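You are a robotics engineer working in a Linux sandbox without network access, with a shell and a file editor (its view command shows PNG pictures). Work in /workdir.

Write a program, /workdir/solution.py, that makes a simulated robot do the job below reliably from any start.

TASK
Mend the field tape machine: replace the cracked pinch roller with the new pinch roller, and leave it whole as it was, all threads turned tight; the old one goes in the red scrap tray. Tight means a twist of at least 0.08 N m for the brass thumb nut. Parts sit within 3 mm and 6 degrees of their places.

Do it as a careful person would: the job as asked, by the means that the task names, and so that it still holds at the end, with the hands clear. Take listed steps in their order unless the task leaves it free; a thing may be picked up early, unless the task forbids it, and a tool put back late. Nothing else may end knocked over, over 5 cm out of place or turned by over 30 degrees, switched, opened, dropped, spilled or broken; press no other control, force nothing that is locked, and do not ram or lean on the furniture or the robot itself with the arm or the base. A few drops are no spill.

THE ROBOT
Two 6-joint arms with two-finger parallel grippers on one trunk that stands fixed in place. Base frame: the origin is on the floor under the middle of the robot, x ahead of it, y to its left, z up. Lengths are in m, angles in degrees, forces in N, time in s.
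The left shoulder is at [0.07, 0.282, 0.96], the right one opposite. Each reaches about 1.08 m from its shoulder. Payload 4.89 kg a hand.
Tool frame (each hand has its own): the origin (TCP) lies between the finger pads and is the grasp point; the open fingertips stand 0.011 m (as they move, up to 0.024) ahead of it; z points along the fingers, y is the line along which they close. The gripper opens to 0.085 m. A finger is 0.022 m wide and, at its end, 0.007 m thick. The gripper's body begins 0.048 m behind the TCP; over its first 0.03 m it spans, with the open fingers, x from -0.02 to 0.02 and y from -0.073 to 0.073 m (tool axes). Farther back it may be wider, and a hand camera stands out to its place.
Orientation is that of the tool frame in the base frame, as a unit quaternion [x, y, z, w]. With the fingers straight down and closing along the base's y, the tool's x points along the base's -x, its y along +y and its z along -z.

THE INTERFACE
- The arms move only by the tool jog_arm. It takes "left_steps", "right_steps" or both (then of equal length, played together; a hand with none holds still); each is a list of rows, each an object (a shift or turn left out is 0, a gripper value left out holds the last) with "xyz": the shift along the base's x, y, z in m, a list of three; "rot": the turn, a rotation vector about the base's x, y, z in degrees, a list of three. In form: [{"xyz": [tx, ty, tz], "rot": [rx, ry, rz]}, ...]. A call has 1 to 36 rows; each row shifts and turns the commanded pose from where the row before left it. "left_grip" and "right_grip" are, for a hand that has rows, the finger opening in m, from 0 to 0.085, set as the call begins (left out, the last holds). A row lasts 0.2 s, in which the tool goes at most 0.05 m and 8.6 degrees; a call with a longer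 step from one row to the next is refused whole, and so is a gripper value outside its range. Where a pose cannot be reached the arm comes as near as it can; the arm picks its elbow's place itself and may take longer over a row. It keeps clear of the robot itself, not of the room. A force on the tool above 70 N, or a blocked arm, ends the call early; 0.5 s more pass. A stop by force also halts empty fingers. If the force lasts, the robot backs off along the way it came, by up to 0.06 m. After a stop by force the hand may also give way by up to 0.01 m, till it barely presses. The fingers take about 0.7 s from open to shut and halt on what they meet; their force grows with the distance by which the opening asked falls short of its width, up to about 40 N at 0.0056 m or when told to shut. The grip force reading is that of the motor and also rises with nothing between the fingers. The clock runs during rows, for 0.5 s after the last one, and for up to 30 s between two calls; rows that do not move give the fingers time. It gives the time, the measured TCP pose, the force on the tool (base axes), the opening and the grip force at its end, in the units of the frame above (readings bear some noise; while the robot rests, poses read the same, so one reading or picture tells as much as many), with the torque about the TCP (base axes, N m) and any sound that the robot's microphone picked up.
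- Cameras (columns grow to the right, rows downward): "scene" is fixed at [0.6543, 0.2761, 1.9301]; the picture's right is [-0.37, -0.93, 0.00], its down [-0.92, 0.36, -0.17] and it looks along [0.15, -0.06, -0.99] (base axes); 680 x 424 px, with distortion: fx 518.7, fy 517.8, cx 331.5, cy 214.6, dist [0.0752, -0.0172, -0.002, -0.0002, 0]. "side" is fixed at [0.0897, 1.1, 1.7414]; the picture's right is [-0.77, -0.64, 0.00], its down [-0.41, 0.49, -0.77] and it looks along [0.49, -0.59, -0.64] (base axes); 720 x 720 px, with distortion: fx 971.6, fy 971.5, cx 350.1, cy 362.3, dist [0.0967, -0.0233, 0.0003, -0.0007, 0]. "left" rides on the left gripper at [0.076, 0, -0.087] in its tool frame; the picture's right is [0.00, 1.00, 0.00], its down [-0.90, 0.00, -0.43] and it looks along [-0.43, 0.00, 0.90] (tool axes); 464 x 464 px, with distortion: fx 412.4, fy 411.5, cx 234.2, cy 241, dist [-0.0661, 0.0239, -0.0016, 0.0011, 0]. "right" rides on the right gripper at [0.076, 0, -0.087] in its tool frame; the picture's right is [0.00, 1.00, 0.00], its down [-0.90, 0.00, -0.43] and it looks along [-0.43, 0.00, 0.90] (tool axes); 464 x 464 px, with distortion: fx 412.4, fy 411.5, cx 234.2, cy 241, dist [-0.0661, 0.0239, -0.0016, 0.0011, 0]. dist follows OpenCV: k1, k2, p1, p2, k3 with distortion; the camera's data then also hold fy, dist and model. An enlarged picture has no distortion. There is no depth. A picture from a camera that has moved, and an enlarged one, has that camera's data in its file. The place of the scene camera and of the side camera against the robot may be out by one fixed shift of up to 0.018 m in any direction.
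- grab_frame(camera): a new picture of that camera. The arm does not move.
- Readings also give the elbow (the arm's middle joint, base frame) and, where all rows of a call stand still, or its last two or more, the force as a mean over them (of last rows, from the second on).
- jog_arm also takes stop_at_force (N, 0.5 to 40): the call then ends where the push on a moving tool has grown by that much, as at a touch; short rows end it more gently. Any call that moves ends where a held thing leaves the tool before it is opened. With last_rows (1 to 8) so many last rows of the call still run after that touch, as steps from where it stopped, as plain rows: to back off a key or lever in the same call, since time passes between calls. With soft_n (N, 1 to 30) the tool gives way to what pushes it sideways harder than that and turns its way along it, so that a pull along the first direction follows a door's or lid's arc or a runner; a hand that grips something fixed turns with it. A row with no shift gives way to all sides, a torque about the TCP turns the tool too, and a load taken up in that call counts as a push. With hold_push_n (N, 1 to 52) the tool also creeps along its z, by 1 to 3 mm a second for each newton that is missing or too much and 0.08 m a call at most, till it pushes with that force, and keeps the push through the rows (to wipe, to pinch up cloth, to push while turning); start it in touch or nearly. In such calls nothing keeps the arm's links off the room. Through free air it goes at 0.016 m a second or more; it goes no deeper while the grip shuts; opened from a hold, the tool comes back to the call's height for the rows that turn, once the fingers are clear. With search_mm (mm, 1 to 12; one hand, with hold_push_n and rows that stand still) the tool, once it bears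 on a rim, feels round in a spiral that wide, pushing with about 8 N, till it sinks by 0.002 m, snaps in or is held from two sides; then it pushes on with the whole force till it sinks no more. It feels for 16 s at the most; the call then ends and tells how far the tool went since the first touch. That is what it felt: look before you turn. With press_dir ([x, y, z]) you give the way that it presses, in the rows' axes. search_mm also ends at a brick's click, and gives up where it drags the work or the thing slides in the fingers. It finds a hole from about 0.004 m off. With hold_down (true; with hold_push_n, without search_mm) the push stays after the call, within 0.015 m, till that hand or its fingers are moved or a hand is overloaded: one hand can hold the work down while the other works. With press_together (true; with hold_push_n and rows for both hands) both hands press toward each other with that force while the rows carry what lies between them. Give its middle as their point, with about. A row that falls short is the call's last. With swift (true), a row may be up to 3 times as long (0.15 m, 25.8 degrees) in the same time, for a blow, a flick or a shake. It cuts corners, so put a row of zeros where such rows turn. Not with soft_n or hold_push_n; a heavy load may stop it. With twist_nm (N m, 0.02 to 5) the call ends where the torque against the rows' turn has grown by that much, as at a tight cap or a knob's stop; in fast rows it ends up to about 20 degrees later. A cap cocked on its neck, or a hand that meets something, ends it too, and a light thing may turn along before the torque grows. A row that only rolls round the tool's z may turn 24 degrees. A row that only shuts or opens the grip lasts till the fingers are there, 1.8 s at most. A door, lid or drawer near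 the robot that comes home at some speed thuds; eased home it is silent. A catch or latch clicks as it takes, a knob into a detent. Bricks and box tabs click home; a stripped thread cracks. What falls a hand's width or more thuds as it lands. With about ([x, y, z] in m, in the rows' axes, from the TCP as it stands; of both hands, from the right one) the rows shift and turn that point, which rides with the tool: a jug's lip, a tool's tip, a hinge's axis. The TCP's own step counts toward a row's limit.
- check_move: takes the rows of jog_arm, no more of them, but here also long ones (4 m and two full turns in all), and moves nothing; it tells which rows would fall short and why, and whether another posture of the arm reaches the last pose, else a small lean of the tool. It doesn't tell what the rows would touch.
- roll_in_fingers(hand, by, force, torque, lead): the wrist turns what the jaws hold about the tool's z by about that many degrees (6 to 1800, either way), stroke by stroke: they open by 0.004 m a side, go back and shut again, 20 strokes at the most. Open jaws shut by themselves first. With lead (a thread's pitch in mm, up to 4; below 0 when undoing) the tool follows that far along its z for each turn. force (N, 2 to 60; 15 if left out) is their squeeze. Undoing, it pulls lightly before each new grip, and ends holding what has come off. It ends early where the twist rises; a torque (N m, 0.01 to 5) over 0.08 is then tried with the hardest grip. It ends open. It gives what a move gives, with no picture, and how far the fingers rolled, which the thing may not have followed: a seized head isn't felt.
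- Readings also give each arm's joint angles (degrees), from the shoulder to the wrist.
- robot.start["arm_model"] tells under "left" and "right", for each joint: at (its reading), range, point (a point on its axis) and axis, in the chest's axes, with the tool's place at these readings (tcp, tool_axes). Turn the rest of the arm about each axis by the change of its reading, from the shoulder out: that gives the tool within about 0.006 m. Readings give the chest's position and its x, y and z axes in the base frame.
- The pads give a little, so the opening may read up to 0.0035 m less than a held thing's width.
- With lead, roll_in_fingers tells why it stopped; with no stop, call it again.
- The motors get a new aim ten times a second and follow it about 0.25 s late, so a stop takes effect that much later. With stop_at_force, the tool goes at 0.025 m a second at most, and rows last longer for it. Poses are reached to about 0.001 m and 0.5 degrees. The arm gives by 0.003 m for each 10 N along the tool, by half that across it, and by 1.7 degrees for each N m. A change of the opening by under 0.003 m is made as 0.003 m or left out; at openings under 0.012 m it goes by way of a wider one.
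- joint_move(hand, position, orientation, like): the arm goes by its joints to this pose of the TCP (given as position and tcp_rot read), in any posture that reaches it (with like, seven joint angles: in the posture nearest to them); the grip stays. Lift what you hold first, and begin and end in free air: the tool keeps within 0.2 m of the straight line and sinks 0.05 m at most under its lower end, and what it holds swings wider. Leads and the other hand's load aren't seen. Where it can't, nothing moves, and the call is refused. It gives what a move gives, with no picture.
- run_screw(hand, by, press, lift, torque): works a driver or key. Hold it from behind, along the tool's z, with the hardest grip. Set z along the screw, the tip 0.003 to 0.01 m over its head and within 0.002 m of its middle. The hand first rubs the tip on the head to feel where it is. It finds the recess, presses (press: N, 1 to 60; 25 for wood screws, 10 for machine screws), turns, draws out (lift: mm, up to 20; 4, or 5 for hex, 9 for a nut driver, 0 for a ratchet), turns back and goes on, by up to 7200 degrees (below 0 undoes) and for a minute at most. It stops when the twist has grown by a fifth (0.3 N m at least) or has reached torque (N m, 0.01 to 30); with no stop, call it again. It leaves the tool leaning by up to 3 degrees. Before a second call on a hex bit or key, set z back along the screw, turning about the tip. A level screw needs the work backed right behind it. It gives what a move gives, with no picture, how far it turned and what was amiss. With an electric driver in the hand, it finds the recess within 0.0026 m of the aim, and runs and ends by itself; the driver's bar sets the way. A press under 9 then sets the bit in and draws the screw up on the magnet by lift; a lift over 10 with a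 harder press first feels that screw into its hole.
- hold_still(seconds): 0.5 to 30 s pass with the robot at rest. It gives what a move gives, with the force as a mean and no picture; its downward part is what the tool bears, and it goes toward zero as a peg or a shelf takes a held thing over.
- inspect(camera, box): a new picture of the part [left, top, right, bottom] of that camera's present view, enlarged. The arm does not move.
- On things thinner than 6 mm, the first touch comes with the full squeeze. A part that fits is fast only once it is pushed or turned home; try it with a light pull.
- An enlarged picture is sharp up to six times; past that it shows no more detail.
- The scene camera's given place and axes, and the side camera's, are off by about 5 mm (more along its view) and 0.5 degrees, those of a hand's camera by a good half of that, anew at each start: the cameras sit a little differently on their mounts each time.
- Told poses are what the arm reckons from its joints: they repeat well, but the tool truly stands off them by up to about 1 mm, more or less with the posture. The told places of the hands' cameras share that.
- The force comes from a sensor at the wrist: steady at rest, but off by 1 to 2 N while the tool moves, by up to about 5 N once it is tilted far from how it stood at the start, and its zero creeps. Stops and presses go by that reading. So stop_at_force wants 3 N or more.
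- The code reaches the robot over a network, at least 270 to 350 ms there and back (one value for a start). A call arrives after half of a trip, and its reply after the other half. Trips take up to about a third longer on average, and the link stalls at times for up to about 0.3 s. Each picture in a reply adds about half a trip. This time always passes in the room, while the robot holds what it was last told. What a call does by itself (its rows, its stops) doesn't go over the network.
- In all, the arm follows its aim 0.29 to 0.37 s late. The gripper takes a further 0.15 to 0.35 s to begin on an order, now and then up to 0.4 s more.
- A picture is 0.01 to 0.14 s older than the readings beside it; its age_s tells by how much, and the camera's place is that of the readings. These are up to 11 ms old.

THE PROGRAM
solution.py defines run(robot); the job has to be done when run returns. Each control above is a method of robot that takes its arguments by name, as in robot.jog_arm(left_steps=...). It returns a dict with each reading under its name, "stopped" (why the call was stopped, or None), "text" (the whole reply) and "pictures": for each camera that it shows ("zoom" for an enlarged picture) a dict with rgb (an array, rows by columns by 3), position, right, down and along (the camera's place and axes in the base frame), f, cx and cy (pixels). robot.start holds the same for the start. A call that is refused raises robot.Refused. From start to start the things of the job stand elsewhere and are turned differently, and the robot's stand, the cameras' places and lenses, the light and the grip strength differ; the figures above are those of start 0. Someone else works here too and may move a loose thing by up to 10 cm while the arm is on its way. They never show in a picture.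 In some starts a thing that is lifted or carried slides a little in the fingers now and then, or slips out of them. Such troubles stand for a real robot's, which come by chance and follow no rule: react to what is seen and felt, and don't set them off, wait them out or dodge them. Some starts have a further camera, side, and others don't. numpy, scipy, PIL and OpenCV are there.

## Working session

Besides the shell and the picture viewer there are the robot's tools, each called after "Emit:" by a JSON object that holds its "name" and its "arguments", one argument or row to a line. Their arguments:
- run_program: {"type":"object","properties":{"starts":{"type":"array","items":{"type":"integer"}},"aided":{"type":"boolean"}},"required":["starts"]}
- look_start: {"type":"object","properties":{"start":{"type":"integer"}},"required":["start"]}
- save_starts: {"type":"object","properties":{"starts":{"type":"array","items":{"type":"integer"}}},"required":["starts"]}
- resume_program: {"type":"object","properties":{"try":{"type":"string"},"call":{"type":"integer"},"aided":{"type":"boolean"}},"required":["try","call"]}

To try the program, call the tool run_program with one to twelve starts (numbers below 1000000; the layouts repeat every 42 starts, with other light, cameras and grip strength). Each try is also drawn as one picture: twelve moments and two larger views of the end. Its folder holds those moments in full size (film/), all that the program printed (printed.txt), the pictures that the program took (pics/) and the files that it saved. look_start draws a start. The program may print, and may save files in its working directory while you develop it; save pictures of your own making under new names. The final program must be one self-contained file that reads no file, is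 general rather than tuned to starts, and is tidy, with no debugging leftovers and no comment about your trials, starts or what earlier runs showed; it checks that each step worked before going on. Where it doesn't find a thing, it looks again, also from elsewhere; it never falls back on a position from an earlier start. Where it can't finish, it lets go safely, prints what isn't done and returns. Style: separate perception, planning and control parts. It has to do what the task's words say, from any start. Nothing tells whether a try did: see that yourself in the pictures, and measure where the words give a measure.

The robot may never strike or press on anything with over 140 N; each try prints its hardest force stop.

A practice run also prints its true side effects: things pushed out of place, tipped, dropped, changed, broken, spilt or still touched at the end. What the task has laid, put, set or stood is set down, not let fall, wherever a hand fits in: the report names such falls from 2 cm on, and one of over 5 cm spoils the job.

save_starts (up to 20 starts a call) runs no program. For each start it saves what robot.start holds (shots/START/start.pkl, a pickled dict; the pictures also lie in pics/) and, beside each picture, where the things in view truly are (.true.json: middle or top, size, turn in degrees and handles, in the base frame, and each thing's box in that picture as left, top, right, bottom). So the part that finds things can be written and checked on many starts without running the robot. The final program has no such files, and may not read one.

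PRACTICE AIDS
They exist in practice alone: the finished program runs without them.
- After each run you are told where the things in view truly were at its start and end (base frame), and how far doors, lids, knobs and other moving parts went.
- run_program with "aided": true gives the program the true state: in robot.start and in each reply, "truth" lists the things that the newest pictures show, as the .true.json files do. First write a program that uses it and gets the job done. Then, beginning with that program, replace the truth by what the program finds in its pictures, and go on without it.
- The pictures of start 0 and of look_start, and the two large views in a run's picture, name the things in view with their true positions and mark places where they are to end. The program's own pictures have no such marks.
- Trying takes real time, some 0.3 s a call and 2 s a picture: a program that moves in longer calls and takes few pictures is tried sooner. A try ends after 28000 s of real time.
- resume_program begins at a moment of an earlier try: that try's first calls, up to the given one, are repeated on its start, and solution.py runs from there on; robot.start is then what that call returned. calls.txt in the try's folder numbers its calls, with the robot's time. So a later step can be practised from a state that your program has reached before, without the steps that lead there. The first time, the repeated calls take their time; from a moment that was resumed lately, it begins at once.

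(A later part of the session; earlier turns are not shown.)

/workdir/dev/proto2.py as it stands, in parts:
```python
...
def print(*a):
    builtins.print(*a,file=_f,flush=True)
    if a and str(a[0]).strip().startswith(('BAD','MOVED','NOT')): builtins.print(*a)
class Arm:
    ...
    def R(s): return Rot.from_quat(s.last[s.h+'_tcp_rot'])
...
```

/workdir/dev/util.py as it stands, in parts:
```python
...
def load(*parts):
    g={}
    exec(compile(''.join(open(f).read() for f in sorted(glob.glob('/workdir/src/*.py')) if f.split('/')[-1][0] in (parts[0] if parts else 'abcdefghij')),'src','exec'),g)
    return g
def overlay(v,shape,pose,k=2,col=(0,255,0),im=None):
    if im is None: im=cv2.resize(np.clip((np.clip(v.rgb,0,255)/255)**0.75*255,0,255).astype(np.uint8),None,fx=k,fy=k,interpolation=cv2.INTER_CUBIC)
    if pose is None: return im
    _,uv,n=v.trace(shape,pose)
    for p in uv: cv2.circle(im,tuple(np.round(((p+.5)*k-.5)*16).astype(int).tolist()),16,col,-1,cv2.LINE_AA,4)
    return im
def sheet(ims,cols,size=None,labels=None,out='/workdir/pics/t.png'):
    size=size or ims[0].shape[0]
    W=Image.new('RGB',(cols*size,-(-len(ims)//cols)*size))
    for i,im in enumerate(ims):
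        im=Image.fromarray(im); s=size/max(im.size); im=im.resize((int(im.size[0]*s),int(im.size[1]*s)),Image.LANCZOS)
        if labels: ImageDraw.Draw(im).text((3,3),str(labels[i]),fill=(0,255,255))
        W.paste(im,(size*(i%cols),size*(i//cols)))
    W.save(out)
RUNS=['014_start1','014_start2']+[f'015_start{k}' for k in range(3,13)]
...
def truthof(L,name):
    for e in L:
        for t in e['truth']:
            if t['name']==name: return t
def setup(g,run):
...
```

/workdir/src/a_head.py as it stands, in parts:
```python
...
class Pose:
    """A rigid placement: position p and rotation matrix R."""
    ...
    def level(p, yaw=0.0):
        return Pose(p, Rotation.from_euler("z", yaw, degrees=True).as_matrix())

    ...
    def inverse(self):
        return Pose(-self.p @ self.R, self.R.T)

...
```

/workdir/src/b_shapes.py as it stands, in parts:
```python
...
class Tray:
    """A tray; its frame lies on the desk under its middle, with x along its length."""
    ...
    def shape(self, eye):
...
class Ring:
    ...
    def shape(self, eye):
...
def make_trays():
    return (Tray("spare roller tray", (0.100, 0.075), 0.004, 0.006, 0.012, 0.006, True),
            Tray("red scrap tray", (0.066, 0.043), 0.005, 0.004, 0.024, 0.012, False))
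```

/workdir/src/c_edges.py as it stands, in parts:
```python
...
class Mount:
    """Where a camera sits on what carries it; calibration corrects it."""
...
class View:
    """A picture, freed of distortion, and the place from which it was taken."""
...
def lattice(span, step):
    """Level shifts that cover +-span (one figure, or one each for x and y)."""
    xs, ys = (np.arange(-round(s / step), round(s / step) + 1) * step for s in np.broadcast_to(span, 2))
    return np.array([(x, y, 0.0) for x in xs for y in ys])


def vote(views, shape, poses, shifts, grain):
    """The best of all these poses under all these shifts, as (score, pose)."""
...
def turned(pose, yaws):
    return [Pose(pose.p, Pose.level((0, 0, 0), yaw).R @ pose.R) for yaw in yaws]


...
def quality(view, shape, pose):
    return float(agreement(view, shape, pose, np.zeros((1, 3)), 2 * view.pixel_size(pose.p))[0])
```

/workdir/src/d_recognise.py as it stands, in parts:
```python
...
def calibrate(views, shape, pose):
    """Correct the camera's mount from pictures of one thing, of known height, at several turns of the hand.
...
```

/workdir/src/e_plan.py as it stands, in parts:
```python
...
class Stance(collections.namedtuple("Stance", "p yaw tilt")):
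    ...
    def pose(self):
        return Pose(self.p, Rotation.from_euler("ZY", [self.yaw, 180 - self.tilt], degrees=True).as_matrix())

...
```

```bash
cd /workdir; cat dev/util.py dev/proto.py; cat dev/t6.py
```

```text
import sys,pickle,glob,json,numpy as np,cv2
from PIL import Image,ImageDraw
def load(*parts):
    g={}
    exec(compile(''.join(open(f).read() for f in sorted(glob.glob('/workdir/src/*.py')) if f.split('/')[-1][0] in (parts[0] if parts else 'abcdefghij')),'src','exec'),g)
    return g
def overlay(v,shape,pose,k=2,col=(0,255,0),im=None):
    if im is None: im=cv2.resize(np.clip((np.clip(v.rgb,0,255)/255)**0.75*255,0,255).astype(np.uint8),None,fx=k,fy=k,interpolation=cv2.INTER_CUBIC)
    if pose is None: return im
    _,uv,n=v.trace(shape,pose)
    for p in uv: cv2.circle(im,tuple(np.round(((p+.5)*k-.5)*16).astype(int).tolist()),16,col,-1,cv2.LINE_AA,4)
    return im
def sheet(ims,cols,size=None,labels=None,out='/workdir/pics/t.png'):
    size=size or ims[0].shape[0]
    W=Image.new('RGB',(cols*size,-(-len(ims)//cols)*size))
    for i,im in enumerate(ims):
        im=Image.fromarray(im); s=size/max(im.size); im=im.resize((int(im.size[0]*s),int(im.size[1]*s)),Image.LANCZOS)
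        if labels: ImageDraw.Draw(im).text((3,3),str(labels[i]),fill=(0,255,255))
        W.paste(im,(size*(i%cols),size*(i//cols)))
    W.save(out)
RUNS=['014_start1','014_start2']+[f'015_start{k}' for k in range(3,13)]
def log(run): return pickle.load(open(f'/workdir/runs/{run}/log.pkl','rb'))
def truthof(L,name):
    for e in L:
        for t in e['truth']:
            if t['name']==name: return t
def setup(g,run):
    Pose,Rotation,Mount,View=g['Pose'],g['Rotation'],g['Mount'],g['View']
    tool=lambda e: Pose(e['p'],Rotation.from_quat(e['q']).as_matrix())
    L=log(run); es=L[:3]
    m=Mount(es[0]['pic'],tool(es[0])); vs=[View(e['pic'],m,tool(e)) for e in es]; c=truthof(L,'head cover')['centre']
    p=Pose.level([c[0],c[1],0.83]); s,p=g['vote'](vs[:1],g['CLOSED_MACHINE'],[p],g['lattice'](0.012,0.001),0.002)
    p=g['fit'](vs,g['CLOSED_MACHINE'],p,(.01,.01,0,0,0,1),(.008,.005,.003,.002,.001,.001),(.003,.003,.003,.3,.3,.3))
    return L,m,p,tool
import numpy as np, pickle
from scipy.spatial.transform import Rotation as Rot
DOWN = Rot.from_quat([0,1,0,0])
def ori(yaw,tilt=0): return Rot.from_euler('ZY',[yaw,-tilt],degrees=True)*DOWN
def angles(R):
    a=(R*DOWN.inv()).as_euler('ZYX',degrees=True); return a[0],-a[1]
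def project(c,P):
    P=np.asarray(P,float); Rm=np.array([c['right'],c['down'],c['along']],float)
    q=(P-np.array(c['position']))@Rm.T
    x=q[...,0]/q[...,2]; y=q[...,1]/q[...,2]
    return np.stack([c['f']*x+c['cx'],c.get('fy',c['f'])*y+c['cy']],-1)
def stretch(hand,p,R):
    sg=1 if hand=='left' else -1
    z=R.apply([0,0,1]); w=np.array(p)-0.242*z-[0.06,0.42*sg,0.96]
    rho=np.hypot(w[0],w[1]); a=np.arctan2(w[1],w[0])+sg*np.arcsin(0.1333/rho)
    n=np.array([-np.sin(a),np.cos(a),0]); u=np.cross(z,n); u/=np.linalg.norm(u)
    q=w-0.0997*u; q-=n*(q@n)
    return np.linalg.norm(q)/0.817
LOG=[]
import builtins
_f=open('log.txt','w')
def print(*a):
    builtins.print(*a,file=_f,flush=True)
    if a and str(a[0]).strip().startswith(('BAD','MOVED','NOT')): builtins.print(*a)
class Arm:
    def __init__(s, robot, hand):
        s.r=robot; s.h=hand; s.last=robot.start; s.sync()
    def sync(s): s.cp=s.p; s.cR=s.R
    @property
    def p(s): return np.array(s.last[s.h+'_position'])
    @property
    def R(s): return Rot.from_quat(s.last[s.h+'_tcp_rot'])
    @property
    def op(s): return s.last[s.h+'_opening']
    def show(s,tag=''):
        l=s.last;h=s.h
        print(tag,h[0],'t',l['t'],'p',l[h+'_position'],'err',np.round((s.p-s.cp)*1000,1),'F',l[h+'_contact_force'],'M',l[h+'_moment'],'op',l[h+'_opening'],'gf',l[h+'_gripper_force'],'el',l[h+'_joint angles'][3],'stop',l['stopped'])
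    def note(s):
        for ln in s.last['text'].split('\n'):
            if ln and not ln.startswith(('t:','left_','right_','chest','left joints','right joints','truth','fingers rolled','strokes')): print('     >>',s.last['t'],ln[:300])
    def jog(s,rows,grip=None,**kw):
        a={s.h+'_steps':rows}
        if grip is not None: a[s.h+'_grip']=grip
        s.last=s.r.jog_arm(**a,**kw); s.note()
        for r in rows:
            s.cp=s.cp+r.get('xyz',[0,0,0]); s.cR=Rot.from_rotvec(r.get('rot',[0,0,0]),degrees=True)*s.cR
        if s.last['stopped'] or 'out of reach' in s.last['text']: s.sync()
        return s.last
    def goto(s,p,yt=None,grip=None,step=0.04,wait=0,**kw):
        a0=np.array(angles(s.cR)); a1=a0 if yt is None else np.array(yt,float)
        d=np.array(p)-s.cp
        n=int(max(1,np.ceil(np.linalg.norm(d)/step),np.ceil(np.linalg.norm(a1-a0)/7.5)))
        Rs=[s.cR]+[ori(*(a0+(a1-a0)*i/n)) for i in range(1,n+1)]
        rows=[{'xyz':(d/n).tolist(),'rot':(Rs[i+1]*Rs[i].inv()).as_rotvec(degrees=True).tolist()} for i in range(n)]+[{}]*wait
        for i in range(0,len(rows),36):
            if s.jog(rows[i:i+36],grip,**kw)['stopped']: break
    def up(s,z,**kw): s.goto([s.cp[0],s.cp[1],z],**kw)
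    def grip(s,g): return s.jog([{}],g)
    def look(s,tag,P=None,half=0.028):
        if P is None: r=s.r.grab_frame(camera=s.h); c=r['pictures'][s.h]
        else:
            st=s.r.start; R0=Rot.from_quat(st[s.h+'_tcp_rot']); c=dict(st['pictures'][s.h]); Q=s.R*R0.inv()
            c['position']=s.p+Q.apply(c['position']-np.array(st[s.h+'_position']))
            for k in('right','down','along'): c[k]=Q.apply(c[k])
            uv=project(c,P); h=half*c['f']/np.linalg.norm(np.array(P)-c['position'])
            uv=np.clip(uv,h,464-h)
            r=s.r.inspect(camera=s.h,box=np.r_[uv-h,uv+h].astype(int).tolist()); c=r['pictures']['zoom']

        LOG.append(dict(tag=tag,hand=s.h,pic=c,P=P,truth=r['truth'],p=s.p,q=s.R.as_quat(),op=s.op))
        for t in r['truth']: T[t['name']]=t
        return {t['name']:t for t in r['truth']}
T={}
H={'new pinch roller':(0.014,0.0244,0.011),'cracked pinch roller':(0.014,0.0244,0.011),'roller collar':(0.008,0.0204,0.006),'brass thumb nut':(0.010,0.0185,0.008)}
NEW,OLD,COL,NUT=H
COV='head cover'
def top(n): return np.r_[T[n]['centre'][:2],T[n]['foot_top_z'][1]]
class Bad(Exception): pass
def rel(A,n,tag):
    d=A.look(tag+' '+n,None if n==COV else A.p+A.R.apply([0,0,0.018]))
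    if n not in d: print('   NOT SEEN',n); A.show(); raise Bad('lost '+n)
    t=d[n]; v=A.R.inv().apply(np.array(t['centre'])-A.p)
    print('   inhand',tag,n,'t',A.last['t'],np.round(v*1000,1),'tilt',t['tilt'],'yaw',t['yaw'],'op',A.op)
    if A.op<0.01: raise Bad('lost '+n)
    return np.array(t['centre'])-A.p
def plan(hand,pts,maxtilt):
    for tilt in range(0,maxtilt+1,5):
        for yaw in (0,-20,20,-40,40):
            if all(stretch(hand,p,ori(yaw,tilt))<0.982 for p in pts): return yaw,tilt
def pick(A,n,yt):
    h,d,dep=H[n]; z=ori(*yt).apply([0,0,1])
    for i in range(3):
        P=top(n); dep2=dep-0.011*np.sin(np.radians(yt[1]))
        G=P-[0,0,dep2]-0.024*z
        if i==0:
            A.up(max(A.cp[2],0.905)); A.goto(np.r_[(G-0.03*z)[:2],A.cp[2]],yt,grip=d+0.011)
        A.goto(G-0.03*z,wait=3)
        seen=A.look('pre '+n,P)
        if n not in seen: A.up(A.cp[2]+0.08,wait=2); seen=A.look('wide '+n)
        if np.linalg.norm(top(n)-P)<0.002: break
        print('   MOVED',n,P,top(n),T[n]['tilt'])
    A.goto(G,step=0.01,wait=3,stop_at_force=8); A.show('down '+n)
    A.grip(0); A.show('grip '+n)
def lift(A,n):
    A.up(A.cp[2]+0.025,step=0.005); A.up(max(A.cp[2],0.905),wait=2); return rel(A,n,'lifted')
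def put(A,n,xy,zs,yt=None):
    h,d,dep=H[n]
    A.goto(np.r_[xy,A.cp[2]],yt,wait=2); o=rel(A,n,'carried')
    G=np.r_[xy,zs+h/2]-o
    A.goto(G+[0,0,0.005],wait=2); A.goto(G-[0,0,0.004],step=0.001,stop_at_force=3); A.show('touch '+n)
    A.grip(d+0.011); A.goto(A.cp-0.03*A.R.apply([0,0,1]),wait=2); A.look('put '+n,np.r_[xy,zs+h]); print('   put',n,T[n]['centre'],T[n]['tilt'])
    A.up(max(A.cp[2],0.905))
def fit(A,n,S,zs,yt=None):
    h,d,dep=H[n]
    A.goto(np.r_[S,A.cp[2]],yt,wait=2); o=rel(A,n,'carried')
    G=np.r_[S,0.868+h/2]-o
    A.goto(G+[0,0,0.004],wait=3); rel(A,n,'above')
    A.goto(G-[0,0,0.0045],step=0.001,stop_at_force=4); A.show('enter '+n)
    if A.last['stopped'] and A.p[2]>G[2]-0.0025:
        A.jog([{}],hold_push_n=8,search_mm=4); A.sync(); A.show('search')
    if n==NUT: return
    A.up(zs+h/2-o[2]-0.004,step=0.002,stop_at_force=5); A.show('seat '+n)
    A.grip(d+0.011); A.up(0.905,wait=2); A.look('fitted '+n,np.r_[S,zs+h]); print('   fitted',n,T[n]['centre'],T[n]['tilt'])
def job(robot):
    L=Arm(robot,'left'); Rr=Arm(robot,'right')
    for t in robot.start['truth']: T[t['name']]=t
    M=np.r_[T[COV]['centre'][:2],0]; S=M[:2]+[-0.003,-0.036]
    print('M',M,'new',T.get(NEW))
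    L.goto(M+[-0.03,0,1.0],(0,0),wait=3); L.show(); L.look('m0')
    L.goto(M+[-0.03,0,0.99],(-60,0),wait=3); L.show(); L.look('m-60')
    L.goto(M+[-0.03,0,0.99],(60,0),wait=3); L.show(); L.look('m60')
    L.goto(M+[0,0,0.92],(90,15),grip=0.065,wait=2); L.up(0.878,step=0.02,wait=3); L.show(); L.grip(0); rel(L,COV,'grip')
    L.up(0.895,step=0.002); L.up(0.927,step=0.02,wait=2); rel(L,COV,'lifted')
    L.goto(M+[0.095,0.075,0.927],(0,15),wait=2); L.show(); rel(L,COV,'carried')
    L.up(0.88,step=0.002,stop_at_force=4); L.show('touch'); L.grip(0.065); L.goto(L.p+[-0.01,0,0.05],wait=2); L.look('parked'); print(T[COV])
    L.goto(M+[-0.03,-0.01,0.98],(0,0),wait=3); L.look('open')
    for a in (80,-80):
        L.goto(np.r_[S,0.905],(a,0),grip=0.04,wait=3); L.show(); L.look('nut%d'%a,np.r_[S,0.869])
    pick(L,NUT,(0,0))
    for i in range(5):
        L.last=robot.roll_in_fingers(hand='left',by=-1800,lead=-1.0,force=30); L.sync(); L.show('roll'); L.note()
        if 'come off' in (L.last['stopped'] or ''): break
    L.up(0.905,step=0.005); lift(L,NUT); put(L,NUT,M[:2]+[-0.011,0.052],0.834,(0,0))
    pick(L,COL,(0,0)); lift(L,COL); put(L,COL,M[:2]+[-0.011,0.012],0.834)
    # trays by the right hand
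    yt=plan('right',[M+[0.03,-0.33,0.98]],30)
    Rr.goto(M+[0.03,-0.33,0.98],yt,wait=3); Rr.show(); Rr.look('r0')
    Rr.goto(M+[-0.03,-0.30,0.96],(-50,0),wait=3); Rr.show(); Rr.look('r-50')
    Rr.goto(M+[-0.03,-0.30,0.96],(50,0),wait=3); Rr.show(); Rr.look('r50')
    home=lambda: (Rr.up(0.95),Rr.goto([0.6,min(-0.3,M[1]-0.5),1.05],(0,0)))
    lhome=lambda: (L.up(0.95),L.goto(M+[-0.15,0.12,1.08],(0,0)))
    home()
    print('new',T.get(NEW))
    stage=max([M[:2]+[-0.015,-0.225],M[:2]+[-0.015,-0.30]],key=lambda s:min(np.linalg.norm(s-top(NEW)[:2]),0.045))
    yt=plan('left',[np.r_[stage,0.905]],20); print('stage',stage,yt)
    pick(L,OLD,yt); lift(L,OLD); put(L,OLD,stage,0.761)
    L.goto(np.r_[S,0.905],(0,0),wait=3); L.look('bare',np.r_[S,0.86]); lhome()
    yt=plan('right',[np.r_[stage,0.905],M+[0.04,-0.415,0.905]],30)
    pick(Rr,OLD,yt); lift(Rr,OLD); put(Rr,OLD,M[:2]+[0.04,-0.415],0.759)
    yt=plan('left',[np.r_[top(NEW)[:2],0.905]],15)
    if yt is None:
        yt=plan('right',[np.r_[top(NEW)[:2],0.88]],35); print('relay',yt)
        pick(Rr,NEW,yt); lift(Rr,NEW); put(Rr,NEW,M[:2]+[-0.015,-0.225],0.761)
        yt=plan('left',[np.r_[top(NEW)[:2],0.905]],15)
    home(); L.goto(np.r_[S,0.95])
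    pick(L,NEW,yt); lift(L,NEW); fit(L,NEW,S,0.837)
    pick(L,COL,(0,0)); lift(L,COL); fit(L,COL,S,0.851)
    pick(L,NUT,(0,0)); lift(L,NUT); fit(L,NUT,S,0.859)
    for i in range(5):
        L.last=robot.roll_in_fingers(hand='left',by=1800,lead=1.0,force=30,torque=0.15); L.sync(); L.show('roll'); L.note()
        if L.last['stopped']: break
    L.up(0.905,wait=2); L.look('tight',np.r_[S,0.869]); print(T[NUT])
    L.up(0.94); L.goto(M+[0.085,0.075,0.94],(0,15),grip=0.065,wait=3); L.look('parked2'); print(T[COV])
    c=np.array(T[COV]['centre']); L.goto(np.r_[c[:2],0.892],wait=3,step=0.01); L.grip(0); rel(L,COV,'grip')
    L.up(0.927,step=0.01); L.goto(M+[0,0,0.927],(90,15),wait=3); o=rel(L,COV,'carried')
    L.goto(np.r_[M[:2]-o[:2],0.927],wait=2); L.up(0.872,step=0.002,stop_at_force=4); L.show('touch')
    for i in range(22):
        L.jog([{'xyz':[0,0,-0.001]},{}])
        if 'snap' in L.last['text']: break
    L.show('snap'); rel(L,COV,'home'); print(T[COV])
    L.grip(0.065); L.up(0.95); L.goto(M+[-0.03,0,1.0],(0,0),wait=3); L.look('end')
def run(robot):
    try: job(robot)
    except Bad as e:
        print('BAD',e); robot.hold_still(seconds=2)
        print(robot.grab_frame(camera='scene')['truth'])
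    finally: pickle.dump(LOG,open('log.pkl','wb'))
sys_path=__import__('sys').path.insert(0,'/workdir/dev')
from util import *
import time
G=load("abcd"); globals().update(G)
np.set_printoptions(suppress=True,linewidth=200)
ims=[]
spare,scrap=make_trays()
for run in RUNS[:6]:
    L,m,p,tool=setup(G,run)
    es=[e for e in L if e['tag'] in('r0','r50','r-50')]
    mr=Mount(es[0]['pic'],tool(es[0])); vs=[View(e['pic'],mr,tool(e)) for e in es]
    out=[]
    for tr in (spare,scrap):
        t0=time.time()
        c=Pose(p.at([0.05,-0.33,DESK]))
        s,q=vote(vs[:1],tr.shape,turned(c,range(-90,90,3)),lattice((.08,.16),.004),.005)
        s2,q=vote(vs[:1],tr.shape,turned(q,np.arange(-3,3.1,.5)),lattice(.005,.001),.0015)
        cal=tr is spare
        q=fit(vs[:1],tr.shape,q,(.003,.003,0,0,0,1),(.003,.002,.001),(.003,.003,.003,.3,.3,.3) if cal else (0,)*6)
        if cal and len(vs)>1: _,q=calibrate(vs,tr.shape,q)
        t=truthof(L,tr.name); tc=t.get('centre',t.get('top'))
        out+=[round(s,2),round(s2,2),[round(quality(v,tr.shape,q),2) for v in vs],np.round((q.p-tc)[:2]*1000,1),round(q.yaw-t['yaw']-90,1),round(time.time()-t0,1)]
        tr.pose=q
    print(run,*out,np.round(mr.pose.p*1000,1))
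    if run==RUNS[0]:
        for v in vs[:2]: ims.append(overlay(v,spare.shape,spare.pose,im=overlay(v,scrap.shape,scrap.pose)))
sheet(ims,2)
for s in range(0):
    st=pickle.load(open(f'shots/{s}/start.pkl','rb')); import layouts; c=np.array(layouts.things(s)['head cover']['centre']); o=[]
    for cam in('scene','side'):
        pic=st['pictures'][cam]; v=View(pic,Mount(pic)); t0=time.time()
        sc,q=vote([v],CLOSED_MACHINE,turned(Pose([.78,.15,.83]),range(-30,31,3)),lattice((.25,.4),.006),.007)
        o+=[cam,round(sc,2),np.round((q.p-c)[:2]*1000),round(q.yaw)]
    print(s,*o,round(time.time()-t0,1))
```

View /workdir/start0/pics/000_side.png

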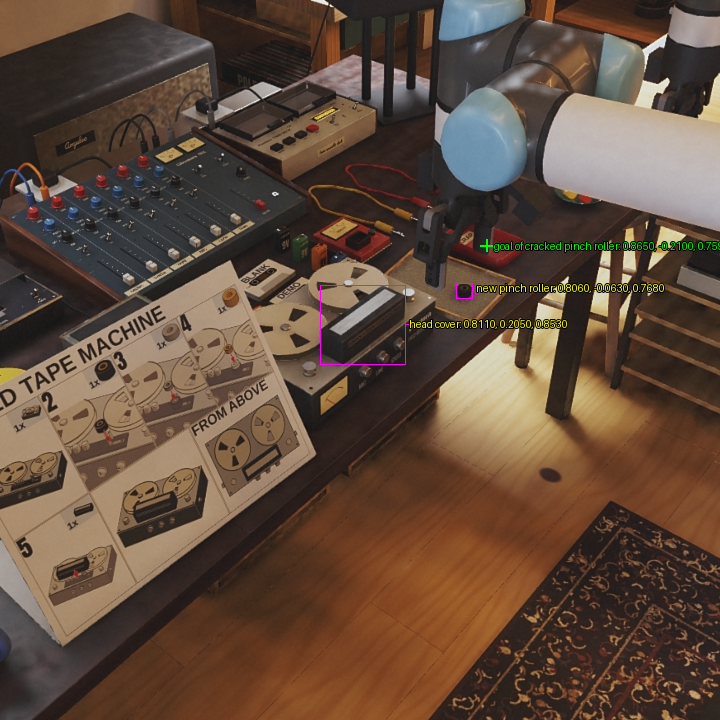

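```bash
cd /workdir; cat > dev/t7.py <<'EOF'
sys_path=__import__('sys').path.insert(0,'/workdir/dev')
from util import *
import time
G=load("abcd"); globals().update(G)
np.set_printoptions(suppress=True,linewidth=200)
data=[]
for run in RUNS:
    L,m,p,tool=setup(G,run)
    es=[e for e in L if e['tag'] in('r0','r50','r-50')]
    print(run,len(es),truthof(L,'spare roller tray'))
    if len(es)<3: continue
    mr=Mount(es[0]['pic'],tool(es[0])); vs=[View(e['pic'],mr,tool(e)) for e in es]
    data.append((run,L,p,mr,vs))
run,L,p,mr,vs=data[1]
sheet([overlay(v,None,None) for v in vs[:2]],2)
print(truthof(L,'red scrap tray'))
EOF
python dev/t7.py
```

```text
014_start1 3 {'name': 'spare roller tray', 'centre': [0.803, -0.062, 0.761], 'size': [0.15, 0.2, 0.012], 'yaw': -89.0, 'tilt': 0, 'foot_top_z': [0.755, 0.767]}
014_start2 3 {'name': 'spare roller tray', 'centre': [0.915, -0.015, 0.761], 'size': [0.15, 0.2, 0.012], 'yaw': -92.0, 'tilt': 0, 'foot_top_z': [0.755, 0.767]}
015_start3 1 {'name': 'spare roller tray', 'centre': [0.862, -0.005, 0.761], 'size': [0.15, 0.2, 0.012], 'yaw': -93.0, 'tilt': 0, 'foot_top_z': [0.755, 0.767]}
015_start4 1 {'name': 'spare roller tray', 'centre': [0.76, -0.059, 0.761], 'size': [0.15, 0.2, 0.012], 'yaw': -91.0, 'tilt': 0, 'foot_top_z': [0.755, 0.767]}
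015_start5 1 {'name': 'spare roller tray', 'centre': [0.873, -0.101, 0.761], 'size': [0.15, 0.2, 0.012], 'yaw': -91.0, 'tilt': 0, 'foot_top_z': [0.755, 0.767]}
015_start6 1 {'name': 'spare roller tray', 'centre': [0.795, -0.064, 0.761], 'size': [0.15, 0.2, 0.012], 'yaw': -96.0, 'tilt': 0, 'foot_top_z': [0.755, 0.767]}
015_start7 1 {'name': 'spare roller tray', 'centre': [0.815, -0.06, 0.761], 'size': [0.15, 0.2, 0.012], 'yaw': -90.0, 'tilt': 0, 'foot_top_z': [0.755, 0.767]}
015_start8 1 {'name': 'spare roller tray', 'centre': [0.867, -0.062, 0.761], 'size': [0.15, 0.2, 0.012], 'yaw': -95.0, 'tilt': 0, 'foot_top_z': [0.755, 0.767]}
015_start9 1 {'name': 'spare roller tray', 'centre': [0.82, 0.045, 0.761], 'size': [0.15, 0.2, 0.012], 'yaw': -91.0, 'tilt': 0, 'foot_top_z': [0.755, 0.767]}
015_start10 1 {'name': 'spare roller tray', 'centre': [0.865, 0.047, 0.761], 'size': [0.15, 0.2, 0.012], 'yaw': -87.0, 'tilt': 0, 'foot_top_z': [0.755, 0.767]}
015_start11 1 {'name': 'spare roller tray', 'centre': [0.807, -0.01, 0.761], 'size': [0.15, 0.2, 0.012], 'yaw': -97.0, 'tilt': 0, 'foot_top_z': [0.755, 0.767]}
015_start12 1 {'name': 'spare roller tray', 'centre': [0.915, -0.01, 0.761], 'size': [0.15, 0.2, 0.012], 'yaw': -90.0, 'tilt': 0, 'foot_top_z': [0.755, 0.767]}
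{'name': 'red scrap tray', 'top': [0.915, -0.16, 0.759], 'size': [0.074, 0.12], 'yaw': -90.0}
```

View /workdir/pics/t.png

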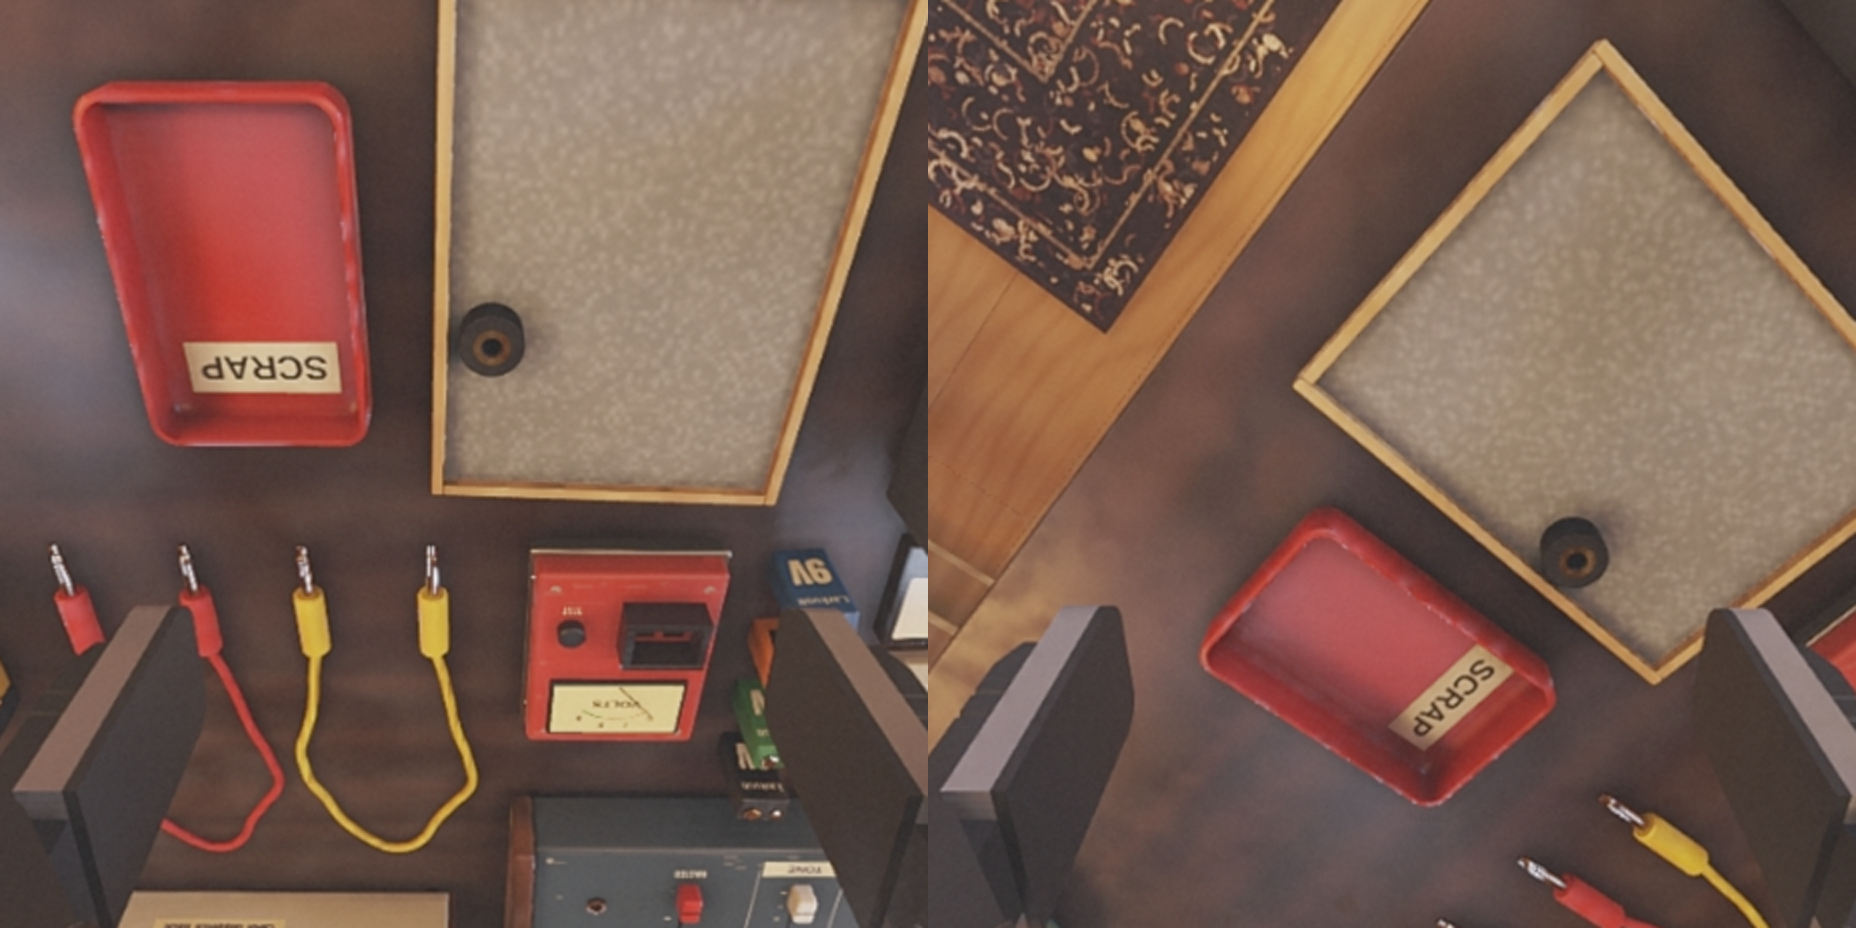

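```bash
cd /workdir; cat > dev/t7.py <<'EOF'
sys_path=__import__('sys').path.insert(0,'/workdir/dev')
from util import *
import time
G=load("abcd"); globals().update(G)
np.set_printoptions(suppress=True,linewidth=200)
data=[]
for run in RUNS[:2]:
    L,m,p,tool=setup(G,run)
    es=[e for e in L if e['tag'] in('r0','r50','r-50')]
    t=truthof(L,'spare roller tray')
    data.append((run,es,tool,Pose.level([t['centre'][0],t['centre'][1],0.755],t['yaw']+90)))
def trial(shape):
    out=[]
    for run,es,tool,q0 in data:
        mr=Mount(es[0]['pic'],tool(es[0])); vs=[View(e['pic'],mr,tool(e)) for e in es]; m0=mr.pose.p.copy()
        _,q=vote(vs[:1],shape,turned(q0,np.arange(-2,2.1,.5)),lattice(.012,.001),.0015)
        s,q=calibrate(vs,shape,q)
        out.append((round(np.mean([quality(v,shape,q) for v in vs]),3),np.round((q.p-q0.p)*1000,1),np.round((mr.pose.p-m0)*1000,1),np.round(mr.pose.p*1000,1)))
    return out,vs,q
for wall in (0.003,0.004,0.005):
    for floor,rim in ((0.006,0.012),(0.004,0.012),(0.006,0.01)):
        tr=Tray('s',(0.1,0.075),wall,floor,rim,0.006,True)
        print(wall,floor,rim,*trial(tr.shape)[0])
tr=Tray('s',(0.1,0.075),0.004,0.006,0.012,0.006,True)
def outer(eye):
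    e=tr.shape(eye); return e[(np.abs(e[:,0])>0.0999)|(np.abs(e[:,1])>0.0749)]
o,vs,q=trial(outer); print(*o)
sheet([overlay(v,tr.shape,q,k=3) for v in vs[:3]],3,size=1392)
im=Image.open('pics/t.png'); W=Image.new('RGB',(1400,900)); W.paste(im.crop((600,400,1392,850)),(0,0)); W.paste(im.crop((1392+500,0,1392+1100,900)),(800,0)); W.paste(im.crop((600,0,1392,400)),(0,460)); W.save('pics/t.png')
EOF
python dev/t7.py
```

```text
0.003 0.006 0.012 (np.float64(0.799), array([1.3, 0.8, 0. ]), array([-0.5,  1.4, -1.6]), array([ 76.6,   0.9, -88.6])) (np.float64(0.759), array([ 1.1, -0.2,  0. ]), array([ 0.1, -2. , -3.2]), array([ 76.9,  -2.6, -90.2]))
0.003 0.004 0.012 (np.float64(0.699), array([-4.5,  0.6,  0. ]), array([-2.5,  0.5,  1.5]), array([ 74.6,   0.1, -85.4])) (np.float64(0.754), array([ 0.1, -0.5,  0. ]), array([ 1.9, -2.9, -3.2]), array([ 78.7,  -3.6, -90.2]))
0.003 0.006 0.01 (np.float64(0.775), array([-0.3,  0.7,  0. ]), array([-0.9,  1. ,  0.3]), array([ 76.2,   0.5, -86.6])) (np.float64(0.758), array([ 0.6, -0.8,  0. ]), array([ 0.5, -2.6, -1.5]), array([ 77.3,  -3.2, -88.5]))
0.004 0.006 0.012 (np.float64(0.814), array([-0.2,  0.8,  0. ]), array([-1.6,  1.1,  0.8]), array([ 75.5,   0.6, -86.1])) (np.float64(0.749), array([-0.5,  0.1,  0. ]), array([-0.1, -2.2, -0.4]), array([ 76.7,  -2.9, -87.4]))
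0.004 0.004 0.012 (np.float64(0.71), array([-0.3,  0.9,  0. ]), array([-1.9,  1. ,  3.3]), array([ 75.2,   0.5, -83.6])) (np.float64(0.773), array([-0.3,  0.2,  0. ]), array([ 1.7, -1. , -1.9]), array([ 78.5,  -1.7, -89. ]))
0.004 0.006 0.01 (np.float64(0.888), array([-0.4,  0.9,  0. ]), array([-0.4,  1. ,  0.3]), array([ 76.7,   0.5, -86.7])) (np.float64(0.78), array([-0.2, -0.1,  0. ]), array([ 1.1, -1.7, -1.1]), array([ 77.9,  -2.4, -88.2]))
0.005 0.006 0.012 (np.float64(0.861), array([-0.4,  0.7,  0. ]), array([-0.9,  1. , -1.4]), array([ 76.3,   0.5, -88.3])) (np.float64(0.774), array([-0.4, -0.3,  0. ]), array([-0.6, -1.5, -3.4]), array([ 76.2,  -2.2, -90.4]))
0.005 0.004 0.012 (np.float64(0.844), array([-0.3,  0.7,  0. ]), array([-0.7,  1.2, -1.5]), array([ 76.5,   0.7, -88.5])) (np.float64(0.737), array([-0.4, -0.3,  0. ]), array([-0. , -1.6, -3.5]), array([ 76.7,  -2.3, -90.5]))
0.005 0.006 0.01 (np.float64(0.862), array([-0.4,  0.7,  0. ]), array([-0.5,  1.1,  0.4]), array([ 76.6,   0.6, -86.5])) (np.float64(0.744), array([-0.8, -0.2,  0. ]), array([-1. , -1.6,  2.5]), array([ 75.7,  -2.3, -84.5]))
(np.float64(0.916), array([-0.3,  0.7,  0. ]), array([-0.1,  1.1, -1.4]), array([ 77.1,   0.6, -88.3])) (np.float64(0.816), array([-0.1, -0.3,  0. ]), array([ 0.5, -1.4, -3.6]), array([ 77.2,  -2.1, -90.6]))
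```

View /workdir/pics/t.png

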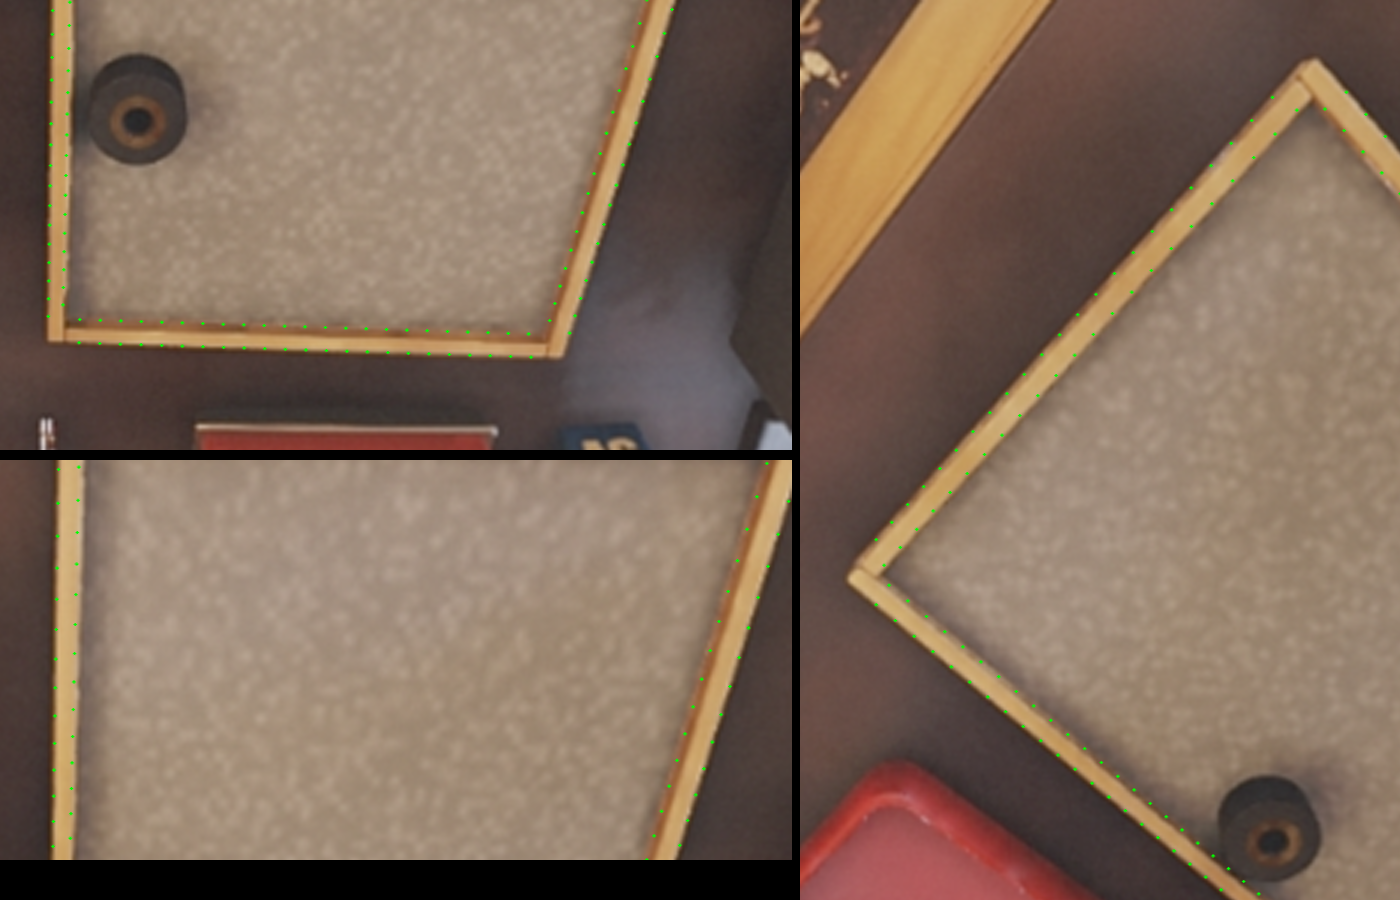

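```bash
cd /workdir; sed -i 's/(0.100, 0.075), 0.004, 0.006, 0.012/(0.100, 0.075), 0.005, 0.006, 0.012/' src/b_shapes.py
cat > dev/t8.py <<'EOF'
sys_path=__import__('sys').path.insert(0,'/workdir/dev')
from util import *
G=load("abcd"); globals().update(G)
np.set_printoptions(suppress=True,linewidth=200)
L,m,p,tool=setup(G,'014_start2')
print({k:(v if k!='rgb' else v.shape) for k,v in L[0]['pic'].items()})
z=[e for e in L if e['P'] is not None][0]; print({k:(v if k!='rgb' else v.shape) for k,v in z['pic'].items()}, z['p'], z['q'])
n=Mount(L[0]['pic'],tool(L[0])).pose
d=[]
for e in L:
    if e['hand']!='left': continue
    c=Mount(e['pic']).pose@n.inverse(); t=tool(e)
    d.append(np.r_[(c.p-t.p)*1000,Rotation.from_matrix(c.R@t.R.T).as_rotvec(degrees=True)])
d=np.array(d); print(d.std(0).round(3),np.abs(d).max(0).round(2))
print([e['tag'] for e in L])
st=pickle.load(open('shots/0/start.pkl','rb')); print(st.keys())
for h in('left','right'): print(h,{k:np.round(v,2).tolist() for k,v in st['arm_model'][h].items() if k in('at','range','axis')})
EOF
python dev/t8.py; grep -n -A3 "^roll" runs/014_start2/log.txt | cut -c1-260 | head -50; ls runs/014_start2
```

```text
{'position': array([0.7538, 0.2539, 1.0864]), 'right': array([ 0.002 ,  1.    , -0.0019]), 'down': array([ 0.9027, -0.001 ,  0.4304]), 'along': array([ 0.4304, -0.0026, -0.9027]), 'f': 412.4, 'cx': 234.2, 'cy': 241.0, 'fy': 411.5, 'dist': array([-0.0661,  0.0239, -0.0016,  0.0011,  0.    ]), 'model': 'radial', 'age_s': 0.035, 'rgb': (464, 464, 3)}
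{'position': array([0.8444, 0.1429, 0.992 ]), 'right': array([-0.9833,  0.1824,  0.0015]), 'down': array([0.1656, 0.8887, 0.4275]), 'along': array([ 0.0767,  0.4206, -0.9041]), 'f': 1190.3, 'cx': 219.7, 'cy': 92.7, 'age_s': 0.012, 'rgb': (464, 464, 3)} [0.8582 0.219  0.9054] [-0.63910131  0.76912192  0.         -0.00100016]
[0.576 0.518 0.18  0.059 0.06  0.038] [1.7  2.41 0.72 0.14 0.16 0.14]
['m0', 'm-60', 'm60', 'grip head cover', 'lifted head cover', 'carried head cover', 'parked', 'open', 'nut80', 'nut-80', 'pre brass thumb nut', 'lifted brass thumb nut', 'carried brass thumb nut', 'put brass thumb nut', 'pre roller collar', 'lifted roller collar', 'carried roller collar', 'put roller collar', 'r0', 'r-50', 'r50', 'pre cracked pinch roller', 'lifted cracked pinch roller', 'carried cracked pinch roller', 'put cracked pinch roller', 'bare', 'pre cracked pinch roller', 'lifted cracked pinch roller', 'carried cracked pinch roller', 'put cracked pinch roller', 'pre new pinch roller', 'lifted new pinch roller', 'carried new pinch roller', 'put new pinch roller', 'pre new pinch roller', 'lifted new pinch roller', 'carried new pinch roller', 'above new pinch roller', 'fitted new pinch roller', 'pre roller collar', 'lifted roller collar', 'carried roller collar', 'above roller collar', 'fitted roller collar', 'pre brass thumb nut', 'lifted brass thumb nut', 'carried brass thumb nut', 'above brass thumb nut', 'tight', 'parked2', 'grip head cover', 'carried head cover', 'home head cover', 'end']
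dict_keys(['stopped', 'text', 't', 'left_position', 'left_tcp_rot', 'left_contact_force', 'left_moment', 'left_opening', 'left_gripper_force', 'left_joint angles', 'left_elbow', 'right_position', 'right_tcp_rot', 'right_contact_force', 'right_moment', 'right_opening', 'right_gripper_force', 'right_joint angles', 'right_elbow', 'chest position', 'chest axes', 'pictures', 'arm_model'])
left {'at': [-4.25, 2.32, 0.01, 90.18, 92.5, 89.99, -4.24], 'range': [[-170.0, 170.0], [-95.0, 112.0], [0.0, 0.0], [2.0, 164.0], [-66.0, 273.0], [-170.0, 170.0], [-175.0, 175.0]], 'axis': [[0.0, 0.0, -1.0], [-0.07, 1.0, 0.0], [0.0, 0.0, 0.0], [-0.07, 1.0, 0.0], [0.07, -1.0, 0.0], [1.0, 0.07, 0.0], [-0.0, 0.0, 1.0]]}
right {'at': [15.93, 6.74, 0.0, 89.89, 96.71, 89.94, 15.96], 'range': [[-170.0, 170.0], [-95.0, 112.0], [0.0, 0.0], [2.0, 164.0], [-66.0, 273.0], [-170.0, 170.0], [-175.0, 175.0]], 'axis': [[0.0, 0.0, 1.0], [-0.27, 0.96, 0.0], [0.0, 0.0, 0.0], [-0.27, 0.96, 0.0], [0.27, -0.96, 0.0], [-0.96, -0.27, -0.0], [0.0, 0.0, -1.0]]}
18:roll l t 138.1 p [0.858, 0.2191, 0.8887] err [0. 0. 0.] F [-0.2, 0.0, 0.1] M [0.0, -0.04, 0.0] op 0.0287 gf 0.1 el 52.3 stop None
19:roll l t 200.8 p [0.8581, 0.2195, 0.8918] err [0. 0. 0.] F [-0.2, 0.0, -0.4] M [0.01, -0.03, -0.01] op 0.0287 gf 0.1 el 51.4 stop None
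20:roll l t 261.2 p [0.8587, 0.2192, 0.8997] err [0. 0. 0.] F [0.2, -0.3, -0.6] M [0.04, 0.02, 0.01] op 0.0188 gf 36.0 el 51.0 stop it has come off its thread and is still held
21-     >> 261.2 stopped: it has come off its thread and is still held
22-   inhand lifted brass thumb nut t 266.3 [-0.   0.3 24. ] tilt 1 yaw 61.0 op 0.0188
23-   inhand carried brass thumb nut t 272.3 [ 0.1 -0.5 24.1] tilt 1 yaw -89.0 op 0.0188
--
94:roll l t 573.2 p [0.8576, 0.2197, 0.8877] err [0. 0. 0.] F [-0.1, -0.5, -0.2] M [0.08, -0.01, 0.0] op 0.0287 gf 0.0 el 53.4 stop None
95:roll l t 635.8 p [0.8575, 0.2192, 0.8852] err [0. 0. 0.] F [-0.4, -0.1, 0.4] M [0.02, -0.04, -0.01] op 0.0284 gf 0.0 el 52.8 stop None
96:roll l t 671.0 p [0.8582, 0.2196, 0.8844] err [0. 0. 0.] F [-0.2, -0.4, 0.3] M [0.04, -0.02, 0.01] op 0.0284 gf 0.0 el 52.8 stop the twist at the wrist rose to the torque asked for
97-     >> 671.0 stopped: the twist at the wrist rose to the torque asked for
98-{'name': 'brass thumb nut', 'centre': [0.858, 0.219, 0.864], 'size': [0.019, 0.018, 0.01], 'yaw': -90.0, 'tilt': 0, 'foot_top_z': [0.859, 0.869]}
99-{'name': 'head cover', 'centre': [0.956, 0.329, 0.866], 'size': [0.15, 0.047, 0.045], 'yaw': 180.0, 'tilt': 0, 'foot_top_z': [0.843, 0.888]}
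calls.txt
film
film.png
log.pkl
log.txt
pics
printed.txt
solution.py
```

```bash
cd /workdir; cat >> dev/t8.py <<'EOF'
for e,x in zip([e for e in L if e['hand']=='left'],d): print(e['tag'][:22].ljust(22),x.round(2))
EOF
python dev/t8.py | tail -48 | cut -c1-90
```

```text
[0.576 0.518 0.18  0.059 0.06  0.038] [1.7  2.41 0.72 0.14 0.16 0.14]
['m0', 'm-60', 'm60', 'grip head cover', 'lifted head cover', 'carried head cover', 'parke
dict_keys(['stopped', 'text', 't', 'left_position', 'left_tcp_rot', 'left_contact_force', 
left {'at': [-4.25, 2.32, 0.01, 90.18, 92.5, 89.99, -4.24], 'range': [[-170.0, 170.0], [-9
right {'at': [15.93, 6.74, 0.0, 89.89, 96.71, 89.94, 15.96], 'range': [[-170.0, 170.0], [-
m0                     [ 0.  0.  0.  0. -0.  0.]
m-60                   [ 0.81 -0.94 -0.36  0.06 -0.13 -0.02]
m60                    [-1.21 -0.61 -0.37 -0.03  0.02 -0.02]
grip head cover        [-1.59 -1.2  -0.66 -0.05  0.12 -0.01]
lifted head cover      [-1.26 -1.21 -0.37 -0.06  0.12 -0.02]
carried head cover     [-0.18 -0.02  0.03  0.12  0.    0.12]
parked                 [ 0.22 -0.26 -0.13  0.04 -0.06 -0.02]
open                   [-0.13 -0.1  -0.63  0.    0.02  0.06]
nut80                  [-1.32 -0.89 -0.24 -0.07  0.14  0.04]
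nut-80                 [ 1.07 -1.06 -0.15 -0.05 -0.07 -0.14]
pre brass thumb nut    [ 0.05 -0.2  -0.53  0.04 -0.02 -0.06]
lifted brass thumb nut [-1.08 -2.41 -0.51 -0.11  0.   -0.07]
carried brass thumb nu [-0.15  0.03 -0.52 -0.03  0.02  0.03]
put brass thumb nut    [ 0.05 -0.03 -0.36  0.03  0.08 -0.02]
pre roller collar      [-0.39 -0.2  -0.39  0.04 -0.01 -0.02]
lifted roller collar   [-0.05  0.06 -0.46  0.02 -0.03 -0.02]
carried roller collar  [-0.07 -0.03 -0.48  0.04 -0.02 -0.03]
put roller collar      [-0.08 -0.   -0.48  0.04 -0.02 -0.02]
pre cracked pinch roll [ 0.24  0.19 -0.37  0.02 -0.03  0.  ]
lifted cracked pinch r [ 0.03 -0.08 -0.08  0.03 -0.02  0.01]
carried cracked pinch  [ 0.02 -0.21 -0.18  0.03 -0.01 -0.01]
put cracked pinch roll [-0.22 -0.13 -0.41 -0.03  0.02  0.  ]
bare                   [-0.23 -0.26 -0.72 -0.04  0.02 -0.02]
pre new pinch roller   [-0.33  0.04 -0.22 -0.04  0.02 -0.02]
lifted new pinch rolle [ 0.04 -0.12 -0.54 -0.04  0.04  0.01]
carried new pinch roll [-0.11  0.11 -0.5  -0.05  0.01 -0.03]
above new pinch roller [-0.33  0.04 -0.72  0.06  0.02  0.  ]
fitted new pinch rolle [-0.05 -0.03 -0.36  0.02 -0.03 -0.  ]
pre roller collar      [-0.13 -0.14 -0.44  0.12 -0.05 -0.  ]
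lifted roller collar   [-0.15 -0.35 -0.56  0.13 -0.03 -0.02]
carried roller collar  [-0.06  0.11 -0.47  0.14 -0.03  0.02]
above roller collar    [-0.36 -0.22 -0.26  0.14 -0.03 -0.01]
fitted roller collar   [-0.13  0.06 -0.34  0.12  0.07 -0.  ]
pre brass thumb nut    [ 0.09  0.01 -0.2   0.04  0.01  0.  ]
lifted brass thumb nut [-0.   -0.14 -0.5   0.07  0.    0.01]
carried brass thumb nu [-0.04 -0.09 -0.53  0.03  0.02 -0.09]
above brass thumb nut  [ 0.08 -0.01 -0.32  0.03  0.01  0.01]
tight                  [ 0.22 -0.26 -0.53  0.1  -0.07 -0.08]
parked2                [ 0.09  0.05 -0.43  0.04  0.04 -0.02]
grip head cover        [ 0.09  0.22 -0.13  0.03  0.04 -0.03]
carried head cover     [-1.7  -1.25 -0.64 -0.01  0.16 -0.  ]
home head cover        [-1.55 -1.02 -0.44  0.03  0.16  0.  ]
end                    [-0.43  0.01 -0.34  0.04 -0.01 -0.01]
```

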